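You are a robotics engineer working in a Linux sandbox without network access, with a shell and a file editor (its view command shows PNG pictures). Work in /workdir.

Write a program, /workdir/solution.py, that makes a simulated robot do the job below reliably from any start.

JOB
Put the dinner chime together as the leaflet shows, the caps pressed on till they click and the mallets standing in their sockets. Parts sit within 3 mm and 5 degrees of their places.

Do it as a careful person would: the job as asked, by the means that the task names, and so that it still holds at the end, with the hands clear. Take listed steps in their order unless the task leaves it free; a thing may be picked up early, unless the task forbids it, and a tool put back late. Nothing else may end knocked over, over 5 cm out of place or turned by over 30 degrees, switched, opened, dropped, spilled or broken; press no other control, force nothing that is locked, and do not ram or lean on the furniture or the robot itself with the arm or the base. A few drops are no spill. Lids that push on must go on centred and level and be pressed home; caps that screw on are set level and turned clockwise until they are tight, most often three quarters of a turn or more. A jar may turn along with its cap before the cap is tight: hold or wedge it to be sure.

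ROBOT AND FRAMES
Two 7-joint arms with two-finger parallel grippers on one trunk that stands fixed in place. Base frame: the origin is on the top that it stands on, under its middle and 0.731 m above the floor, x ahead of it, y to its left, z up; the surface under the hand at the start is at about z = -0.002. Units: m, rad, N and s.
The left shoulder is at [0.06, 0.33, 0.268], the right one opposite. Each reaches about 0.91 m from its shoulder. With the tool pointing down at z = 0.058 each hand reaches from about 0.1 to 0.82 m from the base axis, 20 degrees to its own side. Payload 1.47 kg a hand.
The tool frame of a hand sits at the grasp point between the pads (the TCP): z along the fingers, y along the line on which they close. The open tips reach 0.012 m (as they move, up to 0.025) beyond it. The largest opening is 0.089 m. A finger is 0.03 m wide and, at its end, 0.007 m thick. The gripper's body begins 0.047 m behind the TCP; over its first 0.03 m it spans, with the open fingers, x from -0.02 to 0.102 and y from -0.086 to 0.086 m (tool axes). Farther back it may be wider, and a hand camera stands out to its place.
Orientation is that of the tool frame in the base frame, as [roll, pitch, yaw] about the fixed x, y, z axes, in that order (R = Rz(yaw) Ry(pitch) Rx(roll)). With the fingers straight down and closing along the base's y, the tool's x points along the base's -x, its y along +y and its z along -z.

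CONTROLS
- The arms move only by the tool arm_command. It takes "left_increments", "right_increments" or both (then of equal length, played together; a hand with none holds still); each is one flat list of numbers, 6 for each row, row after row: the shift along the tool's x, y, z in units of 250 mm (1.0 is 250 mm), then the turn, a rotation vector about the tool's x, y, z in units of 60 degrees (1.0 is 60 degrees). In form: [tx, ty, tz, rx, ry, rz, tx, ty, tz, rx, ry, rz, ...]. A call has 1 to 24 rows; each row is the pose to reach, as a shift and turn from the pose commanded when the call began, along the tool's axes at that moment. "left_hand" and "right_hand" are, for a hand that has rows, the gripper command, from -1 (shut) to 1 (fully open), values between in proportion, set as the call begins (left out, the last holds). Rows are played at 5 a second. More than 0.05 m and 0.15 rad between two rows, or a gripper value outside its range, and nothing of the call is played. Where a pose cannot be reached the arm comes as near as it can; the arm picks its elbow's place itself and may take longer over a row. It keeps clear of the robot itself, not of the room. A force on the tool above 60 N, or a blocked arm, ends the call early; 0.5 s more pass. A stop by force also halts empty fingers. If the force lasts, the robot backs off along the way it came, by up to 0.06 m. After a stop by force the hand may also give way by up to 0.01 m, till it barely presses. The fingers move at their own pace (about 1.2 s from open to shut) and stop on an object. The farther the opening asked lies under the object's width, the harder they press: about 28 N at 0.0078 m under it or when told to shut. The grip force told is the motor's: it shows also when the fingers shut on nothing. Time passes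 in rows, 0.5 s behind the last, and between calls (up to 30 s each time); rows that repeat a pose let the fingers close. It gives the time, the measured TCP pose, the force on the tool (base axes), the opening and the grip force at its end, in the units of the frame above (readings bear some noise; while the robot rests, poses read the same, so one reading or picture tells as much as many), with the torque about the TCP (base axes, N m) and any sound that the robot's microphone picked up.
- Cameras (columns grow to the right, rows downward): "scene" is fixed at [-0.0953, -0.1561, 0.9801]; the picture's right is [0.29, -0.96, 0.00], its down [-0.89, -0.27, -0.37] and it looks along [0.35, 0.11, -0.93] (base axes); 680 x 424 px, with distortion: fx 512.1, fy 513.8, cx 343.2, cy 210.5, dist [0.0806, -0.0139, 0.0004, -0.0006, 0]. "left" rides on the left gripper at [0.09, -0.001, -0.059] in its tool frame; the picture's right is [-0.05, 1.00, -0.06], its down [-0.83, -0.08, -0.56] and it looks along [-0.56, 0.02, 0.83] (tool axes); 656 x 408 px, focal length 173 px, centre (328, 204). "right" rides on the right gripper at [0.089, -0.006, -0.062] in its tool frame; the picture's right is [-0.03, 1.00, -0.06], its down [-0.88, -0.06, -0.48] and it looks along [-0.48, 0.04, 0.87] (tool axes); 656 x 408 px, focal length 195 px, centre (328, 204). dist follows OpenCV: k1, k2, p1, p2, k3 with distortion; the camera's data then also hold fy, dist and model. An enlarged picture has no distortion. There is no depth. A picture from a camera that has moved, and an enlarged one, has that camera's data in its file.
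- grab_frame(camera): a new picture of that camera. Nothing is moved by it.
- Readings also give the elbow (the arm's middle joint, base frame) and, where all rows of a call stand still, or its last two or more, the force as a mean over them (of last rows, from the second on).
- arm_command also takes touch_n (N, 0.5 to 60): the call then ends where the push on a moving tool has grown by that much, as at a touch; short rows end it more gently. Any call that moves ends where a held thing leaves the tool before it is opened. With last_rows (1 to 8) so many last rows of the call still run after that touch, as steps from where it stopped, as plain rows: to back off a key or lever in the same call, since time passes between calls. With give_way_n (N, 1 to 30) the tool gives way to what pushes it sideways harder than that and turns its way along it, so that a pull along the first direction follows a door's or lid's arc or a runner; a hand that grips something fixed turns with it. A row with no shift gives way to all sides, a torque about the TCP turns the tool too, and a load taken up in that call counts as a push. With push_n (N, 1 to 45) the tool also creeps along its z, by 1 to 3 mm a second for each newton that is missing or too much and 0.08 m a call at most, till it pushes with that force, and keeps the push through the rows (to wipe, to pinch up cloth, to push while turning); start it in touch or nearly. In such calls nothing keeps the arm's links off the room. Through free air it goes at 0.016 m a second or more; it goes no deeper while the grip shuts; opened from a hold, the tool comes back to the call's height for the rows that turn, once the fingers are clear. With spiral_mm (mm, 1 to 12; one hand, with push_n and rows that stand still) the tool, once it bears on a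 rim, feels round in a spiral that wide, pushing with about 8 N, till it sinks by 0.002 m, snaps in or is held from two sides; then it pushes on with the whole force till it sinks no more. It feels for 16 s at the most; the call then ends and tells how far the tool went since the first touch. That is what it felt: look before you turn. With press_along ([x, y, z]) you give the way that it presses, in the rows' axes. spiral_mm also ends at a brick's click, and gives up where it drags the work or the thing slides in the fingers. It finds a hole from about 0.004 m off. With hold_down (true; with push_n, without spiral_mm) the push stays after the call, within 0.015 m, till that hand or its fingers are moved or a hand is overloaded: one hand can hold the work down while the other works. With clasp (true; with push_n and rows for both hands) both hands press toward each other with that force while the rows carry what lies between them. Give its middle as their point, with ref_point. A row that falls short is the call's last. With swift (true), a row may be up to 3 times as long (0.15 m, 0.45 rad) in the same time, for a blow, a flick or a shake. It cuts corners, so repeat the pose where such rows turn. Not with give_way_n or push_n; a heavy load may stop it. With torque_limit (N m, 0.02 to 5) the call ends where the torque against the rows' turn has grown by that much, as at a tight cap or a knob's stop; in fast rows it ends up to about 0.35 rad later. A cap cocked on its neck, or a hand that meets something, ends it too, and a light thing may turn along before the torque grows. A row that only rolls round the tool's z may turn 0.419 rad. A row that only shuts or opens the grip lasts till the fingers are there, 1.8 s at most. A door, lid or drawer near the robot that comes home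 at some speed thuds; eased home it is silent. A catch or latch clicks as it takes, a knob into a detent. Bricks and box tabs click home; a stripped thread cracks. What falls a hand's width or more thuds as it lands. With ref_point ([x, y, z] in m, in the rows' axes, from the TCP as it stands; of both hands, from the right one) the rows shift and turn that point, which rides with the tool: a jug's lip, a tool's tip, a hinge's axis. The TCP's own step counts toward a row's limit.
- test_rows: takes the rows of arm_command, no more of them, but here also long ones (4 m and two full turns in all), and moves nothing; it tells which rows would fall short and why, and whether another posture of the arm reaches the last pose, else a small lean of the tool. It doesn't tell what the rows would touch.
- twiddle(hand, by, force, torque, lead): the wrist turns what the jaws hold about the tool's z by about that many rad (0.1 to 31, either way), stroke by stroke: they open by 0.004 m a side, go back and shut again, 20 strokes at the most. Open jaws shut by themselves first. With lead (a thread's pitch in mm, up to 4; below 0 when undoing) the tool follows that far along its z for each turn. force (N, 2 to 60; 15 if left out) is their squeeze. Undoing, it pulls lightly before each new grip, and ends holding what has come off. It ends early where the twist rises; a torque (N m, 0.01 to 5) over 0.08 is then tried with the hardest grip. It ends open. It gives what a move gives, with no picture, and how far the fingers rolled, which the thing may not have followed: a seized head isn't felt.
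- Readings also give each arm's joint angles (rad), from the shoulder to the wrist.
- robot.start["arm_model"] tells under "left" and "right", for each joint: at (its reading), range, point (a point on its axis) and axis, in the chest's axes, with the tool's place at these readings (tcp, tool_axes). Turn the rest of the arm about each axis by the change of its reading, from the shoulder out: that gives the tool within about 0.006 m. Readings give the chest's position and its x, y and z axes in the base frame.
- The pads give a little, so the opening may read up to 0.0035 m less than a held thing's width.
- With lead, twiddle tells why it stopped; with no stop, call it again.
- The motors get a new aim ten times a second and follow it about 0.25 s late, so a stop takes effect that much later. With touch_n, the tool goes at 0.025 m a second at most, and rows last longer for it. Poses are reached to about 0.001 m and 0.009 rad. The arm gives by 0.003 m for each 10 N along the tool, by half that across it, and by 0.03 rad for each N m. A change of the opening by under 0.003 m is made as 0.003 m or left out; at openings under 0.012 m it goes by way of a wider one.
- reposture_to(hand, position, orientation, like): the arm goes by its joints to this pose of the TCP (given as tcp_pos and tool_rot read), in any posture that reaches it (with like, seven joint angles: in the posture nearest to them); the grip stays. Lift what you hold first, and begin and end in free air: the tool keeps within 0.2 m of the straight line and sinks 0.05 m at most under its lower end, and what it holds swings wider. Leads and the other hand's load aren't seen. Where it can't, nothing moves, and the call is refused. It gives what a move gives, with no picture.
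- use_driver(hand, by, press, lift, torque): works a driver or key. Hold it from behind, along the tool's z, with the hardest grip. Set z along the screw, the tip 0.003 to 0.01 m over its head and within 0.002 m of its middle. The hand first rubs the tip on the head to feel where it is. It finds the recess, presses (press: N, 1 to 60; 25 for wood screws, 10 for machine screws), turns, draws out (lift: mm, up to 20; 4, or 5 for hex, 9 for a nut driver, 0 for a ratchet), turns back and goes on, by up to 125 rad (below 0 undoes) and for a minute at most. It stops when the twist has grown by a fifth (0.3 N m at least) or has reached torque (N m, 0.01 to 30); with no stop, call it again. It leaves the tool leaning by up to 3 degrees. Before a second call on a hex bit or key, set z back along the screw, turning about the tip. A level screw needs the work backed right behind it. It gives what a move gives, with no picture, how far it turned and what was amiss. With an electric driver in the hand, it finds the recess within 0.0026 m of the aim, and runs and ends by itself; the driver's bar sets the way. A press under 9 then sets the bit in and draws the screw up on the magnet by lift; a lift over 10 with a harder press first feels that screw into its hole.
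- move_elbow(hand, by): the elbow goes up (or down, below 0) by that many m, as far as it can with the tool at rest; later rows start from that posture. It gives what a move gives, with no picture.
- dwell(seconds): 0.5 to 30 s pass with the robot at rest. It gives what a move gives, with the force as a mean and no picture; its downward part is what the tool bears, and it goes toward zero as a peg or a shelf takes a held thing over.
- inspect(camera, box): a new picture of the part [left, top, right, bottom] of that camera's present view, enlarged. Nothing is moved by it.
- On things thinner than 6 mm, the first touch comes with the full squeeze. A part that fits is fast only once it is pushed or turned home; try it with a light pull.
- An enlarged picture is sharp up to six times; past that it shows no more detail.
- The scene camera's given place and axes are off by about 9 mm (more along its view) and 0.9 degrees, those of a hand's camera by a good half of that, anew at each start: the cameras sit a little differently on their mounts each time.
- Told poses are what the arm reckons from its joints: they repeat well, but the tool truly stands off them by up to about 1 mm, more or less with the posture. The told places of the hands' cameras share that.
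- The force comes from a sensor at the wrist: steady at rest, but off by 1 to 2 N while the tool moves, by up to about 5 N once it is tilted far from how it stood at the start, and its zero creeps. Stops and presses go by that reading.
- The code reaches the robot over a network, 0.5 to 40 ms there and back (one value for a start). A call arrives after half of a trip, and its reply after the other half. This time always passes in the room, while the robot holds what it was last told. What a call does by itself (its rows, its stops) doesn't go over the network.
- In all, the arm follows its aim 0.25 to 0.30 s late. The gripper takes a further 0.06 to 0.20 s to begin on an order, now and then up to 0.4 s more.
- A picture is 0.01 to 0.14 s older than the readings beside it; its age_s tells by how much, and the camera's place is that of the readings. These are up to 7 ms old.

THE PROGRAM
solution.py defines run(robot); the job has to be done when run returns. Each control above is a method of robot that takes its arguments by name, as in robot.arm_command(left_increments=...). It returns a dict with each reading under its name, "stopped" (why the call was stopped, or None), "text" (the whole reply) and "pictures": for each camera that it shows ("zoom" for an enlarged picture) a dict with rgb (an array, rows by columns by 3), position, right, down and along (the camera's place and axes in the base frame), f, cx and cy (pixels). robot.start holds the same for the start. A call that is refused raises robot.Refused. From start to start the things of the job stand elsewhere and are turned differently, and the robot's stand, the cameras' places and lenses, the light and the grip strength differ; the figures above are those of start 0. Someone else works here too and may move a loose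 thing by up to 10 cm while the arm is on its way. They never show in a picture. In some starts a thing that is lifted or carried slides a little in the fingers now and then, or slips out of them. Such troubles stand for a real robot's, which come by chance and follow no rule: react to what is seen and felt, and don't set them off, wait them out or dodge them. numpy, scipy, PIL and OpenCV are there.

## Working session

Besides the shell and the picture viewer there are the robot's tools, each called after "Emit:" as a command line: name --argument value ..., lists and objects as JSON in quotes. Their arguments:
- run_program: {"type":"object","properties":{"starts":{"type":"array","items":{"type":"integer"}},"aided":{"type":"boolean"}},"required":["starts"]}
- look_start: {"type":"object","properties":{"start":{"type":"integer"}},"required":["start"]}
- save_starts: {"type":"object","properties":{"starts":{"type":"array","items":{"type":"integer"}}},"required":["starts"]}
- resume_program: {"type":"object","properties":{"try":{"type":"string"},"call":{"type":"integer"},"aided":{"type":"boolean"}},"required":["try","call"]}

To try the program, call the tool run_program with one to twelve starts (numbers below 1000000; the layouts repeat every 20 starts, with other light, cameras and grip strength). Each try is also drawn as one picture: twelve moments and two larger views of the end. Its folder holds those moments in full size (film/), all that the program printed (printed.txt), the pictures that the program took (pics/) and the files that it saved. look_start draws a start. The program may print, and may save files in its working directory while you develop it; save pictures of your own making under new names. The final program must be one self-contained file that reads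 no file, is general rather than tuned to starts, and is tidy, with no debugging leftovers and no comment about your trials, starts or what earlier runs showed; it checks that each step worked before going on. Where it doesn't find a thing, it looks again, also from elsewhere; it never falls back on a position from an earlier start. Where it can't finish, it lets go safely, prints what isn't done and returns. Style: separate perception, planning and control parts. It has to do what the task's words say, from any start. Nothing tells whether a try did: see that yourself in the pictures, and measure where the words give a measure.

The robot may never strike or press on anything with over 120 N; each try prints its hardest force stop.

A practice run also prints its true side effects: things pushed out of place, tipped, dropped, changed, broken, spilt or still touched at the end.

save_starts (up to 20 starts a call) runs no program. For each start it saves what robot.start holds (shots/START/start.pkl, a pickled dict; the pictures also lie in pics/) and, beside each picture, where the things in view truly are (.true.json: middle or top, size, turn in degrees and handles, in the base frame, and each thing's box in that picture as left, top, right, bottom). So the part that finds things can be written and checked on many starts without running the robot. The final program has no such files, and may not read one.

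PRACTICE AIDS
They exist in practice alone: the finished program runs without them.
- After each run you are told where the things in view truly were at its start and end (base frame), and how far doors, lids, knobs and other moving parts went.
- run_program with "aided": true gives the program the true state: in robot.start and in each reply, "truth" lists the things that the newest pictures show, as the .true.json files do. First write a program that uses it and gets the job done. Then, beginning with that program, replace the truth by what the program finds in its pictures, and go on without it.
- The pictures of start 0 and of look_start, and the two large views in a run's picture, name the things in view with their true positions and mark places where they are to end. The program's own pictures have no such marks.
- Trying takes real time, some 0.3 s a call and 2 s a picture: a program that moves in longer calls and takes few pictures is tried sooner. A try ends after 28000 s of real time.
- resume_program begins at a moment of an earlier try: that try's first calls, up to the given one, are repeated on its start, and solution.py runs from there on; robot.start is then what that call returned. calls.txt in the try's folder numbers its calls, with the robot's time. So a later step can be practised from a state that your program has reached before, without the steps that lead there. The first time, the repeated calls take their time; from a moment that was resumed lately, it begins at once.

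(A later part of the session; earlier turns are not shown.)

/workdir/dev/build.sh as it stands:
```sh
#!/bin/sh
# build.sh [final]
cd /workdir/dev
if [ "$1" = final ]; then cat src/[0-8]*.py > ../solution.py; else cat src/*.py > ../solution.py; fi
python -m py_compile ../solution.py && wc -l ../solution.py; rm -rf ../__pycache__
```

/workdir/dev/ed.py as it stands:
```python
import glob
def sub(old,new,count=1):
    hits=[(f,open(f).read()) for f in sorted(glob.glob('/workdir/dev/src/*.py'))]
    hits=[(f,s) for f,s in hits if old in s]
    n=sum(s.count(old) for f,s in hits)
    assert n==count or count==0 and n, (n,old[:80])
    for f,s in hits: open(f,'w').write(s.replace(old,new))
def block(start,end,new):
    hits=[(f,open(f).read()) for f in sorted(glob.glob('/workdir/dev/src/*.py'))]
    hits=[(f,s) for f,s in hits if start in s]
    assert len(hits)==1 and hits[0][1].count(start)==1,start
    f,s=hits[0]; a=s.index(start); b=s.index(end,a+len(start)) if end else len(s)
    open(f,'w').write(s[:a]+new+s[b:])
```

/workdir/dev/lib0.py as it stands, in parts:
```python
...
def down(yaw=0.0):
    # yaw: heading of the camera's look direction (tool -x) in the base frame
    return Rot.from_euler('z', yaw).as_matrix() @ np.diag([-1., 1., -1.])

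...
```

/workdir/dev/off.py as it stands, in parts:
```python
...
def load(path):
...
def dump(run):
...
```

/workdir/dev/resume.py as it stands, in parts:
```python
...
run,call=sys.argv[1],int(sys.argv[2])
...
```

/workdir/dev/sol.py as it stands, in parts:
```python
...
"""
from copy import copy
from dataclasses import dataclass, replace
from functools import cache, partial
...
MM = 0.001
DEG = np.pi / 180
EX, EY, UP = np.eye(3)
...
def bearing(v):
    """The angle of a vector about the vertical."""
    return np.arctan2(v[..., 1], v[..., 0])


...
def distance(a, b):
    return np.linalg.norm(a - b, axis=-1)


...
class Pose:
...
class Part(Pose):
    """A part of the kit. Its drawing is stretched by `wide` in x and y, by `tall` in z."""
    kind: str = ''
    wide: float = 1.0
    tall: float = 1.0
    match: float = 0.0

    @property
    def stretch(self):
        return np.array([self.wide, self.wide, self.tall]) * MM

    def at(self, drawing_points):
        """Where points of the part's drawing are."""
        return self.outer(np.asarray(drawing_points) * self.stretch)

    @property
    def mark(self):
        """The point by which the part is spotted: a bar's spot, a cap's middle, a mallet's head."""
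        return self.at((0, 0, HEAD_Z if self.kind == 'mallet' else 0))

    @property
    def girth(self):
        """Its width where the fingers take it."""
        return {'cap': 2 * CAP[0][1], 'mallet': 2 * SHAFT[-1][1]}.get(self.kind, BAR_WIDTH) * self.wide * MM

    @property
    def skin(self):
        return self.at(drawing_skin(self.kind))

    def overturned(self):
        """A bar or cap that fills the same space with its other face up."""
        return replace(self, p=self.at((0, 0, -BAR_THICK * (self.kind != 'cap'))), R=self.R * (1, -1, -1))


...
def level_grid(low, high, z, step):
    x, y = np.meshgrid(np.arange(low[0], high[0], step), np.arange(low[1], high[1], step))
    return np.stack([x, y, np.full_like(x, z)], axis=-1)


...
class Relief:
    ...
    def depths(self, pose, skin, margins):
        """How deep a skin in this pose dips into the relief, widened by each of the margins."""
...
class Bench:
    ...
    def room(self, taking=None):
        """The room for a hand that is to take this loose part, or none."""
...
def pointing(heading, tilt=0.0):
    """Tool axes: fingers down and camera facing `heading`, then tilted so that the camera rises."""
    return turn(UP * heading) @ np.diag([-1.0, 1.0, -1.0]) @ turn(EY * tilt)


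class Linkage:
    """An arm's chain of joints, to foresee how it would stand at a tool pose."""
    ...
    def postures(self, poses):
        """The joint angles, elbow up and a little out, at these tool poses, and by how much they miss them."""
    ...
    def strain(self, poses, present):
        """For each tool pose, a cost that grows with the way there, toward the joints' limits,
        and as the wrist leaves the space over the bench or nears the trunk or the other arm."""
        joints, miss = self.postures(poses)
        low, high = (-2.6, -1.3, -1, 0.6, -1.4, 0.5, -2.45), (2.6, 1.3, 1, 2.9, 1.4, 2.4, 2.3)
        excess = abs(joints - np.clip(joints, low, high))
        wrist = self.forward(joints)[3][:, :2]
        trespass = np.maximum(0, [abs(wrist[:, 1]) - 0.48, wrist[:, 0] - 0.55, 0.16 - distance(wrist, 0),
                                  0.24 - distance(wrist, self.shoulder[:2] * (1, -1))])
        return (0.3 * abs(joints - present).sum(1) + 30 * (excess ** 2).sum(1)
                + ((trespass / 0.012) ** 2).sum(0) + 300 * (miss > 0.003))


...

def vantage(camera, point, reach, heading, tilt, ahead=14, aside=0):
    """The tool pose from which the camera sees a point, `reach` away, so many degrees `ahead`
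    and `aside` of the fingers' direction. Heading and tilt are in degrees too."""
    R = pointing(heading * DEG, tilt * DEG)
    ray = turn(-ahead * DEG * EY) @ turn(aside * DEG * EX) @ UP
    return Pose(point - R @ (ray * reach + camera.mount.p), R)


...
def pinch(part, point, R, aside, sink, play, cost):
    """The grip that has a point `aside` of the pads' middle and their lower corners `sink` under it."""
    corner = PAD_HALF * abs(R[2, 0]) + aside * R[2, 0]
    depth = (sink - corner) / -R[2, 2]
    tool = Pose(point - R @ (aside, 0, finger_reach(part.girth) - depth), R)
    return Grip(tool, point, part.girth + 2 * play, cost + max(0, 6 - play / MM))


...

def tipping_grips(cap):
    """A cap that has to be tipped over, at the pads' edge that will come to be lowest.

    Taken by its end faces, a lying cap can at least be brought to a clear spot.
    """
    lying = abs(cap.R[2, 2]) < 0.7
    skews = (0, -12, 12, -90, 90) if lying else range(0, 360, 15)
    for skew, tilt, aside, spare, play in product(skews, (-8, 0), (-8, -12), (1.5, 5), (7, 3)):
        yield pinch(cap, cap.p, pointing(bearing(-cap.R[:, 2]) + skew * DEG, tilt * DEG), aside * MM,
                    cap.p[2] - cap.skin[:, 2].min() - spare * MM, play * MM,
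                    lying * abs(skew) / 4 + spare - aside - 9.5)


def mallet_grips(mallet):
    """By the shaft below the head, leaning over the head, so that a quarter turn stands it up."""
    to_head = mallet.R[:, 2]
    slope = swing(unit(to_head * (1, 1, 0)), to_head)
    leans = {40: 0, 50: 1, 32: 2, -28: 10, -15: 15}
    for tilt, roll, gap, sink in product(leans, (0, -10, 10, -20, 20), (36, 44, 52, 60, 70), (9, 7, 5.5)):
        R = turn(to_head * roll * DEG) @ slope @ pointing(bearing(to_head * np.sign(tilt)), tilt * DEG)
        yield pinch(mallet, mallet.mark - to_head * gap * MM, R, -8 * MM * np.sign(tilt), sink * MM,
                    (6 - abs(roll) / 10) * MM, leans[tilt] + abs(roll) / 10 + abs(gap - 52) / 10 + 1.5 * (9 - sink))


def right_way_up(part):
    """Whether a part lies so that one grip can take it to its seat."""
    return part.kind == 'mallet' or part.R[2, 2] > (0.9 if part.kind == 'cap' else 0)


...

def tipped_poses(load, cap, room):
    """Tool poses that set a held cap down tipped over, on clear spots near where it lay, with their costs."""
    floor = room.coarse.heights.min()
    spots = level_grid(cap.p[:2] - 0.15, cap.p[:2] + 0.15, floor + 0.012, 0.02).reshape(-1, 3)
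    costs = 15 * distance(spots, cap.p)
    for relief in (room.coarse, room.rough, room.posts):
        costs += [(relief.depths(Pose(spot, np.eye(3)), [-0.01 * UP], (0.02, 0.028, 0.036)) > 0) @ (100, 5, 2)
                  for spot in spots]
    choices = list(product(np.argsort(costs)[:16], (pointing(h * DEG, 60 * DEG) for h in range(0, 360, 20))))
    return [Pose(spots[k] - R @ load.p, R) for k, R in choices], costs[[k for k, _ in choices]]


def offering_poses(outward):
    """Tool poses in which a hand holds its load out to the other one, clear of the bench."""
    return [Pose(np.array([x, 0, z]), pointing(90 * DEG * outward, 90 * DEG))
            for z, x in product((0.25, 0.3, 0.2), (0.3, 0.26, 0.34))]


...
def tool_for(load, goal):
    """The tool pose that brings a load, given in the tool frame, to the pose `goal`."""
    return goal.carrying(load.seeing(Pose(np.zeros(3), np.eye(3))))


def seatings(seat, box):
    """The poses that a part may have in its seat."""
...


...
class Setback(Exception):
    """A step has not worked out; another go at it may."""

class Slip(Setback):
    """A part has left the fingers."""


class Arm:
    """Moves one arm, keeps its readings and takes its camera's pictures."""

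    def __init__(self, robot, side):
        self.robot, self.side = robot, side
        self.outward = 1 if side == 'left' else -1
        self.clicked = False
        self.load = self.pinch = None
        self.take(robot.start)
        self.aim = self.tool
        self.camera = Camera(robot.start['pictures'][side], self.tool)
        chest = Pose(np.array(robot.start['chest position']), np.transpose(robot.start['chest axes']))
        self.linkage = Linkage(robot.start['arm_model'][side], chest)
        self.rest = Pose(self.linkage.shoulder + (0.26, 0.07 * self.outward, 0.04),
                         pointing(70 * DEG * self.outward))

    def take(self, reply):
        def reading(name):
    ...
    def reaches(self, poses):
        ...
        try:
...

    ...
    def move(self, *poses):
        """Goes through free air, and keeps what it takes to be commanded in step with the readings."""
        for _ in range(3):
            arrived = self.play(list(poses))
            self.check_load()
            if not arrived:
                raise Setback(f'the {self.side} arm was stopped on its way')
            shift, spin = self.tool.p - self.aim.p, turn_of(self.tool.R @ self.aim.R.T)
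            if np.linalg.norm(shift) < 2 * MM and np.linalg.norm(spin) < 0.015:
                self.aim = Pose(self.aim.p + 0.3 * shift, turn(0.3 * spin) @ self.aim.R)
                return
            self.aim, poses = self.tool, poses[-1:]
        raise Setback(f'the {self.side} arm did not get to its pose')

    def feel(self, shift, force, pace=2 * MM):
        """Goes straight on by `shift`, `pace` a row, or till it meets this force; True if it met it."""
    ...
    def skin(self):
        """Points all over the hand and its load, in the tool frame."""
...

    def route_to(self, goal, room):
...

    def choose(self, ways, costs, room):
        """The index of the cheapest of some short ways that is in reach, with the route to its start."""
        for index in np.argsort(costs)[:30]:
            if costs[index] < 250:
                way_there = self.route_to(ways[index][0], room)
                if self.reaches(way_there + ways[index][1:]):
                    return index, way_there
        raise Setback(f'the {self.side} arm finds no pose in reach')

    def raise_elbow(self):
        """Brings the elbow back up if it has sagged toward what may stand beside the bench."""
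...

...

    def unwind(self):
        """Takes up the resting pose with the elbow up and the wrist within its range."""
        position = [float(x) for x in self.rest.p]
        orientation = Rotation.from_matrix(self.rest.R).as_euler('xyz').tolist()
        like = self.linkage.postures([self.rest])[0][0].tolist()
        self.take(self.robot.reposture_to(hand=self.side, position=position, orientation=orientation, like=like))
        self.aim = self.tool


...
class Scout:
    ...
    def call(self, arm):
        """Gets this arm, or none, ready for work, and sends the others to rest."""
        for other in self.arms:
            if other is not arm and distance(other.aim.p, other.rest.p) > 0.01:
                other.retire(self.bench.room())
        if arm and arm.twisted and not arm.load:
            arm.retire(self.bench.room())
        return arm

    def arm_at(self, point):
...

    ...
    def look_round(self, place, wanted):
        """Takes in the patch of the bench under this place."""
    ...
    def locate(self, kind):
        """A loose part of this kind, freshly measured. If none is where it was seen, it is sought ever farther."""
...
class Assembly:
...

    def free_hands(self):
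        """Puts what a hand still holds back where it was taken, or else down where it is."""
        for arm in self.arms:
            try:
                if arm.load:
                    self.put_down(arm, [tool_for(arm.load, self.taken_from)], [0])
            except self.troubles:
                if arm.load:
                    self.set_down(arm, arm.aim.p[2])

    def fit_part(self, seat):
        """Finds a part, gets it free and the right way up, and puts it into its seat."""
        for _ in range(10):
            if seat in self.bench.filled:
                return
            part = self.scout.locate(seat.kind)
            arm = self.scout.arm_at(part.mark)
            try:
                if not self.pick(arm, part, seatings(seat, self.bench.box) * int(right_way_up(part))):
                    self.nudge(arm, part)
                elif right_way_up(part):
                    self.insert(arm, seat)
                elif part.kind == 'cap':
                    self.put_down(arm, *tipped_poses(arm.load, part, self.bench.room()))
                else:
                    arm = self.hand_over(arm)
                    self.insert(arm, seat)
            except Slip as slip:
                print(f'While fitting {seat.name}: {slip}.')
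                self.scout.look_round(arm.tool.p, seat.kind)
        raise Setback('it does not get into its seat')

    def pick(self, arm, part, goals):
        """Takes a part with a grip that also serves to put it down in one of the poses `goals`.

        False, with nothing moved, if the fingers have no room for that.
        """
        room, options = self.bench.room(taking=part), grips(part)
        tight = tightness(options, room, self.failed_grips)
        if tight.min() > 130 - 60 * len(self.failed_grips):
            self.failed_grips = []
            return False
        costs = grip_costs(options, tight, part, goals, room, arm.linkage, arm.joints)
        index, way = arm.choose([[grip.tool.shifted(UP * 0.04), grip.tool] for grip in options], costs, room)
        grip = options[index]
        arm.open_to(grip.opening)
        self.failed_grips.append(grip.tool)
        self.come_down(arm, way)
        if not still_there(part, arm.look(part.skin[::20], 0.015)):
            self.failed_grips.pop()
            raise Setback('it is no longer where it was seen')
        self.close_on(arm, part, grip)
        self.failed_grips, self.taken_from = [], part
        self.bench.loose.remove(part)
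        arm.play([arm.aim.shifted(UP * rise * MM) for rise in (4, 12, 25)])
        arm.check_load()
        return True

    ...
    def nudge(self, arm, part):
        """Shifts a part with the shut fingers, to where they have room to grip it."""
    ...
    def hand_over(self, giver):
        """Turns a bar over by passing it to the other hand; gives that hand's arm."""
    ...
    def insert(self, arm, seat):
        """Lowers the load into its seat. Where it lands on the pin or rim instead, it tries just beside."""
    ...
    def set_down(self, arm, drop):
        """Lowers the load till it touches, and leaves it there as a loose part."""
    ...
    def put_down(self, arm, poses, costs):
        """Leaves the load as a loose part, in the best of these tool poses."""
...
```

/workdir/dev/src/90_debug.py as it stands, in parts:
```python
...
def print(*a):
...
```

View /workdir/runs/020_start1/film.png

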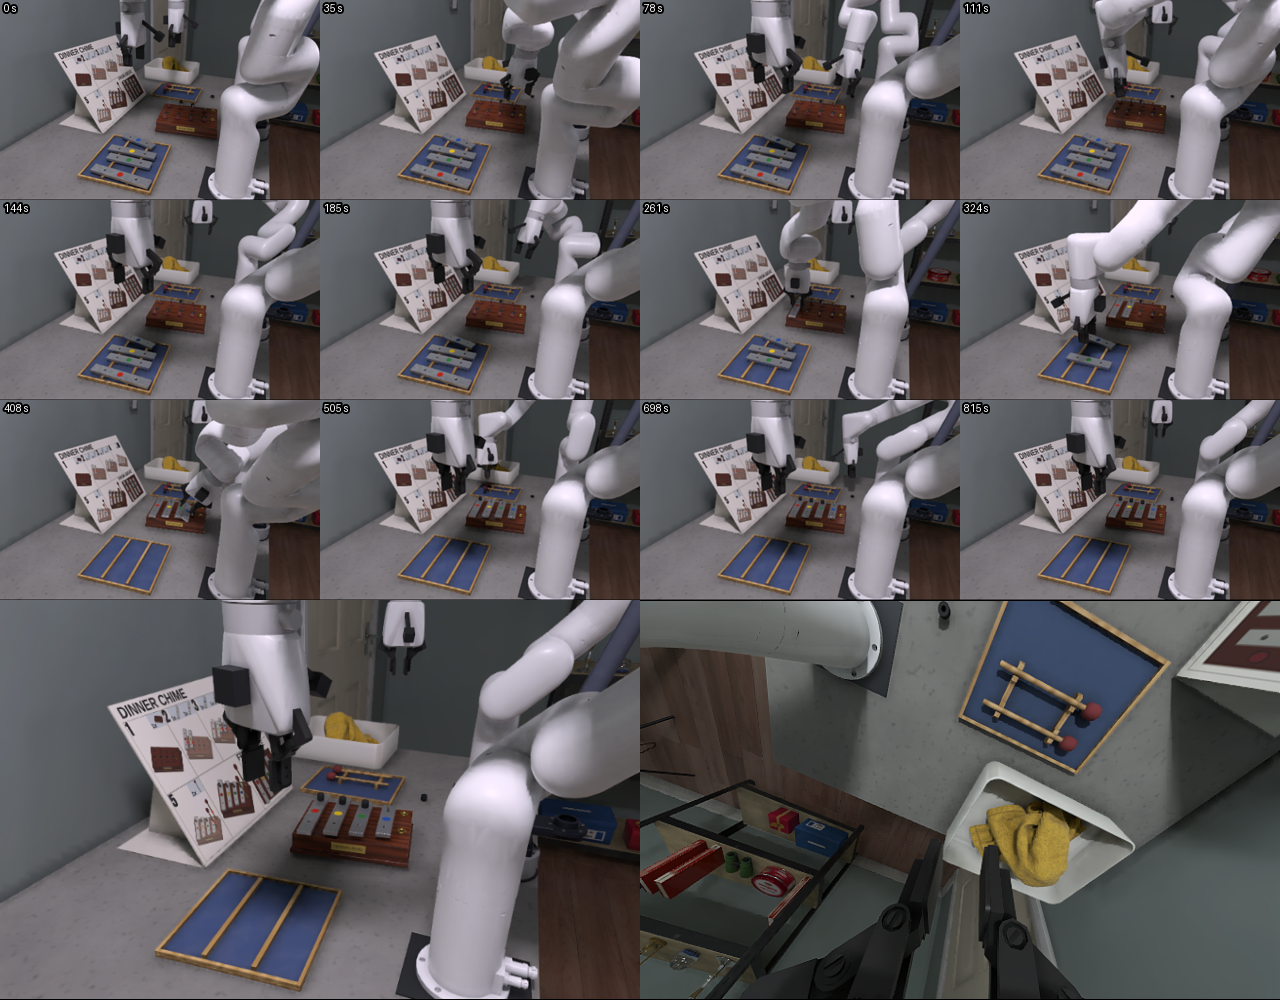

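```bash
cd /workdir/dev && sed -n '150,215p' ../runs/020_start1/log.txt | sed 's/  */ /g' | cut -c1-330; sed -n '438,448p' ../runs/020_start1/calls.txt | cut -c1-250
```

```text
 607.4 c416 v115 choose right cost1.5 rank0 [300.3 -27.1 106.6] h150 tilt0 roll0 top124 q[-0.4 -0.4 1.3 2.5 0.5 0.8 1.5]
 612.6 c419 v116 track True box m0.86 at[309.7 15. 46.2] err[ 0.7 1. -0.2] tilt0.0/0 dyaw-0.2
 616.5 c421 v116 feel True of-20.0 z105.2 w0.0 F[ 0.4 -0.3 1. ]
 618.8 c423 v116 force [-3.4 -4.2 12.3] [301.1 -26.8 104.9]
 620.0 c424 v116 reply None {'heard': 'snap'}
 620.0 c424 v116 force [-2.6 -3.3 14. ] [300.5 -27.5 104.2]
 622.5 c427 v116 choose right cost4.9 rank0 [ 227.8 -386.4 130.5] h-40 tilt14 roll0 top131 q[-0.3 -0.3 1.2 2.5 0.4 0.8 1.1]
 633.7 c434 v119 examine cap m0.96 at[ 204.6 -286.4 6.1] err[ 0.6 -0.4 0.1] tilt88.8/89
 633.7 c434 v119 tight 0.0
 633.7 c435 v119 short: right hand would fall short: row 24 (row 24: the arm would meet the robot's body; short by 0.005 m and 0.0 rad; another posture of the arm reaches the last pose
 633.7 c436 v119 short: right hand would fall short: row 23, 24 (row 23: joint 2, 4 at its end (1 is at the shoulder); short by 0.006 m and 0.0 rad; another posture of the arm reaches 
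 633.7 c437 v119 choose right cost7.2 rank2 [ 215.5 -286.9 26.4] h177 tilt-8 roll0 top131 q[-0.2 -0.8 -0.2 2.9 -0.1 1.2 -2.7]
 647.9 c441 v119 feel False of-61.5 z66.6 w30.0 F[ 0.5 -0.2 0.1]
 647.9 c442 v120 hover True cap m0.95 at[ 204.3 -285.5 6.1] err[0.3 0.5 0.1] tilt88.8/89
 649.1 c443 v120 reply None {'right hand out of reach, approached as far as the arm can': "row 3 (row 3: the arm would meet the robot's body; short by 0.004 m and 0.0 rad)"}
 650.1 c444 v120 feel False of-40.0 z64.7 w30.0 F[ 0.6 -0.1 0. ]
 652.5 c446 v120 PRINT While fitting the cap of the blue bar: the fingers did not get round it.
 652.5 c447 v120 choose right cost3.6 rank0 [ 227.7 -386.1 127.8] h-40 tilt14 roll0 top128 q[-0. -0.9 0.4 3.2 0.4 1. 0. ]
 663.0 c454 v123 examine cap m0.95 at[ 204.5 -286.4 6.5] err[ 0.5 -0.4 0.5] tilt88.8/89
 663.0 c454 v123 tight 1.1
 663.0 c455 v123 short: right hand would fall short: row 24 (row 24: the arm would meet the robot's body; short by 0.008 m and 0.0 rad; another posture of the arm reaches the last pose
 663.0 c456 v123 short: right hand would fall short: row 24 (row 24: the arm would meet the robot's body; short by 0.005 m and 0.0 rad; another posture of the arm reaches the last pose
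 663.0 c457 v123 short: right hand would fall short: row 23, 24 (row 23: joint 2, 4 at its end (1 is at the shoulder); short by 0.006 m and 0.0 rad; another posture of the arm reaches 
 663.0 c458 v123 short: right hand would fall short: row 24 (row 24: the arm would meet the robot's body; short by 0.006 m and 0.0 rad; another posture of the arm reaches the last pose
 663.0 c459 v123 short: right hand would fall short: row 24 (row 24: the arm would meet the robot's body; short by 0.008 m and 0.0 rad; another posture of the arm reaches the last pose
 663.0 c460 v123 choose right cost18.9 rank5 [ 215.6 -289.3 30.3] h165 tilt-8 roll0 top128 q[ 0.1 -0.9 -0.5 2.9 -0.3 1.2 -2.5]
 675.4 c463 v123 feel False of-57.6 z70.6 w30.0 F[0.6 0.1 0. ]
 675.4 c464 v124 hover True cap m0.89 at[ 204.6 -285.6 6.5] err[0.6 0.4 0.5] tilt88.8/89
 676.6 c465 v124 reply None {'right hand out of reach, approached as far as the arm can': "row 3 (row 3: the arm would meet the robot's body; short by 0.005 m and 0.0 rad)"}
 677.5 c466 v124 feel False of-40.0 z69.4 w30.0 F[ 0.7 0.2 -0.2]
 680.2 c468 v124 PRINT While fitting the cap of the blue bar: the fingers did not get round it.
 680.2 c469 v124 choose right cost3.7 rank0 [ 227.4 -386.1 128.1] h-40 tilt14 roll0 top128 q[-0.1 -0.9 0.4 3.2 0.4 1. 0.1]
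 690.9 c476 v127 examine cap m0.94 at[ 204.5 -286.5 6.2] err[ 0.5 -0.5 0.2] tilt88.7/89
 690.9 c476 v127 tight 1.8
 690.9 c477 v127 short: right hand would fall short: row 24 (row 24: the arm would meet the robot's body; short by 0.009 m and 0.0 rad; another posture of the arm reaches the last pose
 690.9 c478 v127 short: right hand would fall short: row 23, 24 (row 23: joint 2, 4 at its end (1 is at the shoulder); short by 0.007 m and 0.0 rad; another posture of the arm reaches 
 690.9 c479 v127 short: right hand would fall short: row 23, 24 (row 23: joint 2, 4 at its end (1 is at the shoulder); short by 0.009 m and 0.0 rad; another posture of the arm reaches 
 690.9 c480 v127 short: right hand would fall short: row 19 (row 19: the arm would meet the robot's body; short by 0.015 m and 0.0 rad; another posture of the arm reaches the last pose
 690.9 c481 v127 short: right hand would fall short: row 24 (row 24: the arm would meet the robot's body; short by 0.009 m and 0.0 rad; another posture of the arm reaches the last pose
 690.9 c482 v127 short: right hand would fall short: row 24 (row 24: joint 2, 4 at its end (1 is at the shoulder); short by 0.041 m and 0.0 rad; another posture of the arm reaches the 
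 690.9 c483 v127 short: right hand would fall short: row 24 (row 24: the arm would meet the robot's body; short by 0.008 m and 0.0 rad; another posture of the arm reaches the last pose
 690.9 c484 v127 short: right hand would fall short: row 23, 24 (row 23: joint 2, 4 at its end (1 is at the shoulder); short by 0.007 m and 0.0 rad; another posture of the arm reaches 
 690.9 c485 v127 short: right hand would fall short: row 24 (row 24: the arm would meet the robot's body; short by 0.006 m and 0.0 rad; another posture of the arm reaches the last pose
 690.9 c486 v127 short: right hand would fall short: row 24 (row 24: the arm would meet the robot's body; short by 0.005 m and 0.0 rad; another posture of the arm reaches the last pose
 690.9 c487 v127 short: right hand would fall short: row 23, 24 (row 23: joint 2, 4 at its end (1 is at the shoulder); short by 0.009 m and 0.0 rad; another posture of the arm reaches 
 690.9 c488 v127 short: right hand would fall short: row 23, 24 (row 23: joint 2, 4 at its end (1 is at the shoulder); short by 0.006 m and 0.0 rad; another posture of the arm reaches 
 690.9 c489 v127 short: right hand would fall short: row 19 (row 19: the arm would meet the robot's body; short by 0.015 m and 0.0 rad; another posture of the arm reaches the last pose
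 690.9 c490 v127 short: right hand would fall short: row 19 (row 19: the arm would meet the robot's body; short by 0.01 m and 0.0 rad; another posture of the arm reaches the last pose)
 690.9 c491 v127 short: right hand would fall short: row 24 (row 24: joint 2, 4 at its end (1 is at the shoulder); short by 0.039 m and 0.0 rad; another posture of the arm reaches the 
 690.9 c492 v127 choose right cost32.8 rank15 [ 219. -290.2 26.5] h165 tilt-8 roll0 top128 q[ 0.1 -0.9 -0.5 2.9 -0.3 1.3 -2.5]
 704.4 c495 v127 feel False of-61.5 z66.9 w30.0 F[ 0.6 0.2 -0.3]
 704.4 c496 v128 hover True cap m0.88 at[ 204.3 -285.4 6.2] err[0.3 0.6 0.2] tilt88.7/89
 705.8 c497 v128 reply None {'right hand out of reach, approached as far as the arm can': "row 4 (row 4: the arm would meet the robot's body; short by 0.004 m and 0.0 rad)"}
 706.7 c498 v128 feel False of-40.0 z62.3 w30.0 F[ 0.6 0.2 -0.2]
 709.1 c500 v128 PRINT While fitting the cap of the blue bar: the fingers did not get round it.
 709.1 c501 v128 choose right cost3.7 rank0 [ 227.6 -386.1 127.9] h-40 tilt14 roll0 top128 q[-0.1 -0.9 0.4 3.2 0.4 1. 0.1]
 719.8 c508 v131 examine cap m0.94 at[ 204.5 -286.4 6.1] err[ 0.5 -0.4 0.1] tilt88.9/89
 719.8 c508 v131 tight 2.5
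 719.8 c508 v131 picked False
 723.8 c510 v131 short: right hand would fall short: row 23, 24 (row 23: the arm would meet the robot's body; short by 0.022 m and 0.0 rad; another posture of the arm reaches the last 
 723.8 c511 v131 short: right hand would fall short: row 23, 24 (row 23: the arm would meet the robot's body; short by 0.022 m and 0.0 rad; another posture of the arm reaches the last 
 723.8 c512 v131 short: right hand would fall short: row 11, 12 (row 11: joint 2, 4 at its end (1 is at the shoulder); short by 0.019 m and 0.0 rad; another posture of the arm reaches 
 723.8 c513 v131 short: right hand would fall short: row 15, 16 (row 15: joint 4 at its end (1 is at the shoulder); short by 0.009 m and 0.0 rad; another posture of the arm reaches the
 723.8 c514 v131 short: right hand would fall short: row 19, 20 (row 19: joint 2, 4 at its end (1 is at the shoulder); short by 0.022 m and 0.0 rad; another posture of the arm reaches 
 723.8 c515 v131 short: right hand would fall short: row 23, 24 (row 23: the arm would meet the robot's body; short by 0.007 m and 0.0 rad; another posture of the arm reaches the last 
 723.8 c516 v131 short: right hand would fall short: row 24 (row 24: joint 4 at its end (1 is at the shoulder); short by 0.026 m and 0.0 rad; another posture of the arm reaches the las
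438 636.5 s arm_command
439 641.0 s arm_command
440 643.4 s arm_command
441 647.9 s arm_command
442 647.9 s inspect
443 649.1 s arm_command
444 650.1 s arm_command
445 651.3 s arm_command
446 652.5 s arm_command
447 652.6 s test_rows
448 657.2 s arm_command
```

```bash
cd /workdir/dev && grep -v "short:" ../runs/020_start1/log.txt | sed -n '/c539/,$p' | sed 's/  */ /g' | cut -c1-300; grep -h -A1 "picked True" ../runs/0{10,17,18,20}_*/log.txt | grep -o "q\[.*" | tr -d 'q[]' | awk '{print $4}' | sort -n | tail -8 | tr '\n' ' '; python - <<'EOF'
import pickle
st=pickle.load(open('/workdir/shots/0/start.pkl','rb'))
print(st['arm_model']['right']['range'])
EOF
```

```text
 723.8 c539 v131 PRINT While fitting the cap of the blue bar: the right arm finds no pose in reach.
 723.8 c540 v131 choose right cost1.9 rank0 [ 227.7 -386.1 127.8] h-40 tilt14 roll0 top128 q[ 0.1 -0.9 -0.5 2.9 -0.3 1.3 -2.5]
 731.1 c546 v134 examine cap m0.93 at[ 204.4 -286.4 6.2] err[ 0.4 -0.4 0.2] tilt88.6/89
 731.1 c546 v134 tight 0.0
 731.1 c549 v134 choose right cost7.0 rank2 [ 215.3 -286.9 26.4] h177 tilt-8 roll0 top128 q[ 0.1 -0.9 -0.5 2.9 -0.3 1.3 -2.5]
 745.0 c553 v134 feel False of-61.4 z66.6 w30.0 F[ 0.6 0.1 -0.1]
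 745.0 c554 v135 hover True cap m0.94 at[ 204.5 -285.5 6.2] err[0.5 0.5 0.2] tilt88.6/89
 746.2 c555 v135 reply None {'right hand out of reach, approached as far as the arm can': "row 3 (row 3: the arm would meet the robot's body; short by 0.004 m and 0.0 rad)"}
 747.2 c556 v135 feel False of-40.0 z64.9 w30.0 F[ 0.6 -0.1 0. ]
 749.5 c558 v135 PRINT While fitting the cap of the blue bar: the fingers did not get round it.
 749.5 c559 v135 choose right cost3.6 rank0 [ 227.5 -386.1 127.9] h-40 tilt14 roll0 top128 q[-0. -0.9 0.4 3.2 0.4 1. 0. ]
 760.1 c566 v138 examine cap m0.93 at[ 204.5 -286.3 6.3] err[ 0.5 -0.3 0.3] tilt89.0/89
 760.1 c566 v138 tight 1.1
 760.1 c572 v138 choose right cost19.1 rank5 [ 215.6 -289.2 30.1] h165 tilt-8 roll0 top128 q[ 0.1 -0.9 -0.5 2.9 -0.3 1.2 -2.5]
 774.5 c575 v138 feel False of-57.6 z69.7 w30.0 F[ 0.7 -0.1 0. ]
 774.5 c576 v139 hover True cap m0.87 at[ 204.4 -285.6 6.3] err[0.4 0.4 0.3] tilt89.0/89
 780.3 c578 v139 feel False of-40.0 z30.1 w30.0 F[ 0.7 0.3 -0.1]
 783.6 c580 v139 picked True
 783.6 c581 v139 choose right cost10.5 rank0 [ 217.6 -259. 29.7] h80 tilt60 roll0 top55 q[ 1. -1.5 -1.3 3.1 -1.2 1.6 1.2]
 789.7 c583 v139 reply None {'right hand out of reach, approached as far as the arm can': 'row 3 (row 3: joint 1, 7 at its end (1 is at the shoulder); short by 0.004 m and 0.105 rad)'}
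 790.4 c584 v139 reply None {'right hand out of reach, approached as far as the arm can': 'row 1 (row 1: joint 1, 7 at its end (1 is at the shoulder); short by 0.005 m and 0.105 rad)'}
 791.2 c585 v139 reply None {'right hand out of reach, approached as far as the arm can': 'row 1 (row 1: joint 1, 7 at its end (1 is at the shoulder); short by 0.005 m and 0.105 rad)'}
 791.2 c585 v139 PRINT While fitting the cap of the blue bar: the right arm did not get to its pose.
 792.6 c587 v139 reply None {'right hand out of reach, approached as far as the arm can': 'row 4 (row 4: joint 1, 7 at its end (1 is at the shoulder); short by 0.004 m and 0.0 rad)'}
 794.0 c588 v139 reply None {'right hand out of reach, approached as far as the arm can': 'row 4 (row 4: joint 1, 7 at its end (1 is at the shoulder); short by 0.004 m and 0.0 rad)'}
 794.0 c588 v139 feel False of-58.4 z50.8 w13.9 F[ 0.5 -0.1 -0.3]
 797.7 c591 v139 reply None {'right hand out of reach, approached as far as the arm can': 'row 1 (row 1: joint 1, 7 at its end (1 is at the shoulder); short by 0.023 m and 0.017 rad)'}
 798.5 c592 v139 reply None {'right hand out of reach, approached as far as the arm can': 'row 1 (row 1: joint 1, 7 at its end (1 is at the shoulder); short by 0.022 m and 0.017 rad)'}
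 798.5 c592 v139 PRINT Stopping: the right arm did not get to its pose.
 813.6 c597 v139 UNWOUND right
 815.3 c598 v139 PRINT Not done: the cap of the blue bar is not in its place; the first mallet is not in its place; the second mallet is not in its place.
 815.3 c598 v139 PRINT clock 815 calls 598 views 140 cpu 53
3.1 3.1 3.1 3.1 3.1 3.1 3.1 3.1 [[-3.05433, 3.05433], [-2.02458, 2.05949], [-3.05433, 3.05433], [-0.05236, 3.15905], [-3.05433, 3.05433], [-1.65806, 3.10669], [-3.05433, 3.05433]]
```

```bash
cd /workdir/dev && cat > t29.py <<'EOF'
from off import *
st=pickle.load(open('/workdir/shots/1/start.pkl','rb'))
chest=Pose(np.array(st['chest position']),np.transpose(st['chest axes']))
L={s:Linkage(st['arm_model'][s],chest) for s in ('left','right')}
print(L['right'].shoulder, L['right'].points)
rows=[]
for run in sorted(glob.glob('/workdir/runs/0[12]*/dump.pkl')):
    d=pickle.load(open(run,'rb'))
    for e in d['views']:
        if 'joints' in e and e['joints'][3]>2.95:
            q,miss=L[e['side']].postures([Pose(*e['tool'])])
            rows.append((e['joints'][3],run.split('/')[-2],e['side'],e['joints'].round(2),q[0].round(2),miss.round(3)))
rows.sort(key=lambda r:r[0]); print(len(rows))
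for r in rows[::max(1,len(rows)//14)]: print(*r[1:])
for p,h,t in (((215.5,-286.9,26.4),177,-8),((215.5,-286.9,66.4),177,-8),((204,-286.9,26.4),177,-28),((217.6,-259,29.7),80,60)):
    pose=Pose(np.array(p)*MM,pointing(h*DEG,t*DEG)); q,m=L['right'].postures([pose]); print(p,h,t,q,m,L['right'].strain([pose],q[0]))
EOF
python t29.py
```

```text
[ 0.06  -0.33   0.268] [[ 0.06  -0.33   0.268]
 [ 0.06  -0.33   0.268]
 [-0.005 -0.465  0.52 ]
 [ 0.04  -0.447  0.541]
 [ 0.342 -0.268  0.528]
 [ 0.342 -0.268  0.528]
 [ 0.404 -0.225  0.432]]
79
018_start1 left [ 0.84 -0.69  0.49  2.95  0.4   0.86 -0.8 ] [ 1.86 -0.76 -0.7   2.94 -0.6   0.93 -0.06] [0.]
018_start6 left [ 0.15 -0.42  0.04  2.96  0.04  0.61 -0.02] [ 0.76 -0.51 -0.7   2.94 -0.52  0.68  0.37] [0.]
018_start1 left [ 1.1  -1.49 -0.18  2.96 -0.25  1.61  0.98] [ 2.36 -2.07 -0.7   2.86 -0.87  2.33  2.03] [0.065]
020_start1 left [ 1.35 -0.87 -0.89  2.97 -0.36  0.56 -0.79] [ 1.23 -0.79 -0.7   2.98 -0.06  0.53 -0.99] [0.]
018_start6 left [ 0.23 -0.87 -0.39  2.97 -0.07  1.04 -1.74] [ 0.5  -0.99 -0.7   2.96 -0.37  1.1  -1.49] [0.]
017_start4 left [-0.26 -0.51  0.26  2.98  0.22  0.66 -0.18] [ 0.51 -0.6  -0.7   2.96 -0.55  0.74  0.36] [0.]
018_start1 left [ 1.4  -1.03 -0.26  2.99 -0.34  1.07  0.7 ] [ 1.91 -1.26 -0.7   2.94 -0.79  1.35  1.1 ] [0.]
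010_start3 left [ 1.16 -1.   -0.84  3.03 -0.33  0.68 -0.91] [ 1.07 -0.93 -0.7   3.03 -0.11  0.65 -1.05] [0.]
020_start1 right [ 0.28 -1.02 -0.32  3.04 -0.1   1.27 -2.28] [ 0.63 -1.19 -0.7   3.02 -0.44  1.36 -1.96] [0.]
010_start4 right [ 1.64 -1.23 -1.16  3.05 -1.13  1.26 -1.59] [ 1.26 -0.82 -0.7   3.11 -0.68  0.85 -1.91] [0.]
020_start8 left [-0.01 -0.6  -0.03  3.06 -0.02  0.68 -0.02] [ 0.5  -0.71 -0.7   3.03 -0.62  0.79  0.4 ] [0.]
017_start5 left [ 0.26 -0.6   0.05  3.09  0.06  0.65 -2.65] [ 0.8  -0.7  -0.7   3.06 -0.63  0.76 -2.19] [0.]
018_start6 right [ 0.47 -1.17 -1.07  3.11 -0.78  1.22 -1.76] [ 0.22 -0.93 -0.7   3.15 -0.41  1.03 -2.04] [0.]
017_start4 right [ 1.12 -0.78 -0.48  3.14 -0.48  0.78 -2.29] [ 1.27 -0.84 -0.7   3.11 -0.68  0.86 -2.15] [0.]
017_start4 right [ 0.77 -0.73  0.04  3.15  0.04  0.72 -2.37] [ 1.26 -0.83 -0.7   3.12 -0.69  0.85 -1.9 ] [0.]
020_start1 right [-0.03 -0.86  0.4   3.16  0.41  0.99  0.01] [ 0.68 -0.95 -0.7   3.14 -0.6   1.05  0.68] [0.]
(215.5, -286.9, 26.4) 177 -8 [[ 0.632 -0.647 -0.7    3.184 -0.597  0.724  0.621]] [0.] [2.418]
(215.5, -286.9, 66.4) 177 -8 [[ 0.68  -0.945 -0.7    3.144 -0.593  1.05   0.675]] [0.] [1.787]
(204, -286.9, 26.4) 177 -28 [[ 0.791 -0.262 -0.7    2.952 -0.095  0.878  0.281]] [0.] [0.08]
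(217.6, -259, 29.7) 80 60 [[ 1.698  0.419 -0.7    2.581 -0.17   1.204  2.793]] [0.] [7.285]
```

```bash
cd /workdir/runs && grep -c "out of reach" 0{09,10,17,18,19,20}_*/log.txt | grep -v ":0"; grep -h "out of reach" 0{17,18,19}_*/log.txt | sed 's/  */ /g; s/hand out of reach, approached as far as the arm can//' | cut -c1-200 | head; grep -h "reply" 0{10,17,18,19,20}_*/log.txt | grep -v "out of reach" | sed 's/.*reply//' | cut -c1-150 | sort | uniq -c
```

```text
010_start3/log.txt:3
010_start4/log.txt:1
017_start1/log.txt:1
017_start2/log.txt:2
017_start4/log.txt:2
017_start5/log.txt:2
020_start1/log.txt:11
 51.4 c39 v12 reply None {'left ': 'row 1'}
 309.0 c209 v64 reply None {'left ': 'row 1'}
1166.0 c888 v300 reply None {'right ': 'row 1'}
 51.3 c39 v12 reply None {'left ': 'row 1'}
 108.9 c81 v28 reply None {'right ': 'row 1'}
 56.0 c39 v12 reply None {'left ': 'row 1'}
 113.2 c81 v28 reply None {'right ': 'row 1'}
     18  None {'heard': 'snap'}
      3  stopped in row 10 (left hand): the arm was blocked (hand on something outside); the commanded pose is now the measured one {}
      1  stopped in row 11 (left hand): the held thing left the tool; the commanded pose is now the measured one {}
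      2  stopped in row 13 (left hand): the held thing left the tool; the commanded pose is now the measured one {}
      1  stopped in row 15 (left hand): the held thing left the tool; the commanded pose is now the measured one {}
      1  stopped in row 2 (right hand): the force on the tool changed by as much as was asked; the commanded pose now lies on the row's line, as far along as 
      1  stopped in row 2 (right hand): the force on the tool passed its limit at 65 N (the readings are from after the stop); the commanded pose is now the m
      1  stopped in row 3 (left hand): the arm was blocked; the commanded pose is now the measured one {}
      2  stopped in row 4 (left hand): the held thing left the tool; the commanded pose is now the measured one {}
      1  stopped in row 5 (left hand): the held thing left the tool; the commanded pose is now the measured one {}
      1  stopped in row 5 (right hand): the held thing left the tool; the commanded pose is now the measured one {}
      1  stopped in row 7 (left hand): the arm was blocked; the commanded pose is now the measured one {}
      1  stopped in row 8 (left hand): the arm was blocked; the commanded pose is now the measured one {}
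      1  stopped in row 8 (left hand): the held thing left the tool; the commanded pose is now the measured one {}
      1  stopped in row 8 (right hand): the force on the tool passed its limit at 87 N (the readings are from after the stop); the commanded pose is now the m
      1  stopped in row 9 (right hand): the held thing left the tool; the commanded pose is now the measured one {'heard': 'thud, thud'}
```

```bash
cd /workdir/dev && cat > e28.py <<'EOF'
from ed import *
sub('''        """For each tool pose, a cost that grows with the way there, toward the joints' limits,
        and as the wrist leaves the space over the bench or nears the trunk or the other arm."""''',
'''        """For each tool pose, a cost that grows with the way there, toward the joints' limits, as the arm
        folds up, and as the wrist leaves the space over the bench or nears the trunk or the other arm."""''')
sub('''                                  0.24 - distance(wrist, self.shoulder[:2] * (1, -1))])''',
'''                                  0.24 - distance(wrist, self.shoulder[:2] * (1, -1)), (joints[:, 3] - 3) / 2.5])''')
block('def tipping_grips(cap):','def mallet_grips','''def tipping_grips(cap):
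    """A cap that has to be tipped over, at the pads' edge that is lowest while the hand leans.

    The hand leans either as it takes the cap or as it puts it down. Taken by its
    end faces, a lying cap can at least be brought to a clear spot.
    """
    lying = abs(cap.R[2, 2]) < 0.7
    skews = (0, -12, 12, -90, 90) if lying else range(0, 360, 15)
    for skew, tilt, aside, spare, play in product(skews, (0, *TIPPING_TILTS), (-8, -12), (1.5, 5), (7, 3)):
        heading = bearing(cap.R[:, 2] * (1 if tilt > 0 else -1)) + skew * DEG
        yield pinch(cap, cap.p, pointing(heading, tilt * DEG), aside * MM,
                    cap.p[2] - cap.skin[:, 2].min() - spare * MM, play * MM,
                    lying * abs(skew) / 4 + spare - aside - 9.5)


''')
sub('''def vantage(camera, point''','''TIPPING_TILTS = (-8, 60)


def vantage(camera, point''')
block('def tipped_poses(','def offering_poses','''def tipped_poses(load, cap, room, shoulder):
    """Tool poses that set a held cap down tipped over, on clear spots near where it lay, with their costs."""
    floor = room.coarse.heights.min()
    spots = level_grid(cap.p[:2] - 0.15, cap.p[:2] + 0.15, floor + 0.012, 0.02).reshape(-1, 3)
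    costs = 15 * distance(spots, cap.p) + 200 * np.maximum(0, 0.23 - distance(spots[:, :2], shoulder[:2]))
    for relief in (room.coarse, room.rough, room.posts):
        costs += [(relief.depths(Pose(spot, np.eye(3)), [-0.01 * UP], (0.02, 0.028, 0.036)) > 0) @ (100, 5, 2)
                  for spot in spots]
    axes = [pointing(heading * DEG, tilt * DEG) for heading, tilt in product(range(0, 360, 20), TIPPING_TILTS)]
    choices = list(product(np.argsort(costs)[:16], axes))
    return ([Pose(spots[k] - R @ load.p, R) for k, R in choices],
            np.array([costs[k] + 60 * (1 - (R @ load.R)[2, 2]) for k, R in choices]))


''')
sub('''class Slip(Setback):
    """A part has left the fingers."""
''','''class Slip(Setback):
    """A part has left the fingers."""


class Cramp(Setback):
    """An arm cannot go on in the posture that it has come into."""
''')
sub('''        self.clicked = False
        self.load = self.pinch = None''','''        self.clicked = self.cramped = False
        self.load = self.pinch = None''')
sub('''                self.aim = self.tool
                return False
            self.aim = steps[k:k + 20][-1]
        return True
''','''                self.aim = self.tool
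                return False
            if 'out of reach' in reply['text']:
                self.aim, self.cramped = self.tool, True
                raise Cramp(f'the {self.side} arm did not get to its pose')
            self.aim = steps[k:k + 20][-1]
        return True
''')
sub('''        raise Setback(f'the {self.side} arm did not get to its pose')

    def feel''','''        raise Setback(f'the {self.side} arm does not hold its pose')

    def feel''')
sub('''        raise Setback(f'the {self.side} arm finds no pose in reach')
''','''        self.cramped = not self.resting
        raise (Cramp if self.cramped else Setback)(f'the {self.side} arm finds no pose in reach')
''')
block('''    @property
    def twisted(self):''','    def unwind(self):','''    @property
    def resting(self):
        return distance(self.aim.p, self.rest.p) < 0.01

    @property
    def twisted(self):
        """Whether the arm has wound itself up toward the end of its range."""
        return self.cramped or abs(self.joints[2]) > 2

    def retire(self, room):
        """Goes to rest; by the joints from as high as it gets, where the straight way is out of reach."""
        way = self.route_to(self.rest, room)
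        with suppress(Cramp):
            self.move(*way[:None if self.reaches(way) else 1])
        if self.twisted or not self.resting:
            self.unwind()
        self.raise_elbow()

''')
sub('''like=like))
        self.aim = self.tool
''','''like=like))
        self.aim, self.cramped = self.tool, False
''')
sub('''from copy import copy
''','''from contextlib import suppress
from copy import copy
''')
sub('''        for other in self.arms:
            if other is not arm and distance(other.aim.p, other.rest.p) > 0.01:
                other.retire(self.bench.room())
        if arm and arm.twisted and not arm.load:
''','''        for other in self.arms:
            if other is not arm and not other.resting:
                other.retire(self.bench.room())
        if arm and arm.twisted:
''')
block('    def free_hands(self):','    def pick(self','''    def free_hands(self):
        """Puts what a hand still holds back where it was taken, or else down where it is."""
        for arm in self.arms:
            for _ in range(2):
                with suppress(*self.troubles):
                    if arm.load:
                        self.put_down(self.scout.call(arm), [tool_for(arm.load, self.taken_from)], [0])
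            with suppress(*self.troubles):
                if arm.load:
                    self.set_down(arm, arm.aim.p[2])

    def fit_part(self, seat):
        """Finds a part, gets it free and the right way up, and puts it into its seat."""
        arm = self.arms[0]
        for _ in range(16):
            if seat in self.bench.filled:
                return
            try:
                if not any(arm.load for arm in self.arms):
                    part = self.scout.locate(seat.kind)
                    arm = self.scout.arm_at(part.mark)
                    if not self.pick(arm, part, seatings(seat, self.bench.box) * int(right_way_up(part))):
                        self.nudge(arm, part)
                    continue
                arm = self.scout.call(next(arm for arm in self.arms if arm.load))
                if right_way_up(self.taken_from):
                    self.insert(arm, seat)
                elif seat.kind == 'cap':
                    self.put_down(arm, *tipped_poses(arm.load, self.taken_from, self.bench.room(), arm.linkage.shoulder))
                else:
                    self.hand_over(arm)
            except (Slip, Cramp) as trouble:
                print(f'While fitting {seat.name}: {trouble}.')
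                if isinstance(trouble, Slip):
                    self.scout.look_round(arm.tool.p, seat.kind)
        raise Setback('it does not get into its seat')

''')
EOF
python e28.py && ./build.sh && python resume.py 020_start1 426
```

```text
2118 ../solution.py
180527 ['the blue bar', 'the cap of the green bar', 'the cap of the red bar', 'the cap of the yellow bar', 'the green bar', 'the red bar', 'the yellow bar']
```

Emit:
resume_program --try "020_start1" --call 426 --aided true

```text
start 1: the program ran to its end; ended at 938 s after 218 calls; force stops 0; side effects: none; picture: runs/021_start1/film.png
truly, at the start (base frame, m): chime box middle [0.258, 0.034, 0.036], turned -173.0 degrees; red spot tone bar middle [0.367, 0.414, 0.016], turned -92.0 degrees; yellow spot tone bar middle [0.384, 0.304, 0.016], turned -87.0 degrees; green spot tone bar middle [0.373, 0.348, 0.016], turned -88.0 degrees; blue spot tone bar middle [0.391, 0.238, 0.016], turned -102.0 degrees; chime mallet middle [0.388, -0.276, 0.018], turned -90.0 degrees; chime mallet middle [0.388, -0.33, 0.018], turned -90.0 degrees; bar cap middle [0.204, -0.286, 0.006], turned -104.0 degrees; bar cap middle [0.278, -0.142, 0.006], turned -109.0 degrees; bar cap middle [0.341, -0.162, 0.006], turned 74.0 degrees; bar cap middle [0.454, -0.237, 0.012], turned 97.0 degrees; mallet tray middle [0.396, -0.277, 0.008], turned -91.0 degrees; leaflet middle [0.65, 0.017, 0.149], turned -91.0 degrees; bar tray middle [0.382, 0.33, 0.005], turned -87.0 degrees; yellow t-shirt middle [0.516, -0.538, 0.036], its own corners (two of the hem, then the upper outer ends) [[0.515, -0.454, 0.004], [0.521, -0.531, 0.004], [0.41, -0.586, 0.003], [0.601, -0.483, 0.003]], the middle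 of its top edge [0.488, -0.626, 0.007], 21% lying open; clothes basket middle [0.507, -0.534, 0.039], turned 178.0 degrees
truly, at the end (base frame, m): chime box middle [0.309, 0.014, 0.036], turned -173.0 degrees; red spot tone bar middle [0.398, 0.025, 0.056], turned -173.0 degrees; yellow spot tone bar middle [0.347, 0.019, 0.056], turned -173.0 degrees; green spot tone bar middle [0.296, 0.013, 0.056], turned -173.0 degrees; blue spot tone bar middle [0.245, 0.006, 0.056], turned -173.0 degrees; chime mallet middle [0.208, 0.02, 0.101], turned 135.0 degrees; chime mallet middle [0.219, -0.054, 0.101], turned 15.0 degrees; bar cap middle [0.249, -0.03, 0.071], turned 141.0 degrees; bar cap middle [0.404, -0.027, 0.071], turned -131.0 degrees; bar cap middle [0.352, -0.027, 0.071], turned 110.0 degrees; bar cap middle [0.3, -0.028, 0.071], turned 134.0 degrees; bar tray middle [0.382, 0.33, 0.005], turned -87.0 degrees; mallet tray middle [0.396, -0.276, 0.008], turned -90.0 degrees; yellow t-shirt middle [0.516, -0.538, 0.036], its own corners (two of the hem, then the upper outer ends) [[0.515, -0.454, 0.004], [0.521, -0.531, 0.004], [0.41, -0.586, 0.003], [0.601, -0.483, 0.003]], the middle of its top edge [0.488, -0.626, 0.007], 21% lying open; clothes basket middle [0.507, -0.534, 0.039], turned 178.0 degrees
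While fitting the cap of the blue bar: the fingers did not get round it.
While fitting the cap of the blue bar: the fingers did not get round it.
While checking the chime: the right arm finds no pose in reach.
While checking the chime: it found no way there; nothing moved.
The chime is put together.
clock 938 calls 644 views 42 cpu 13
```

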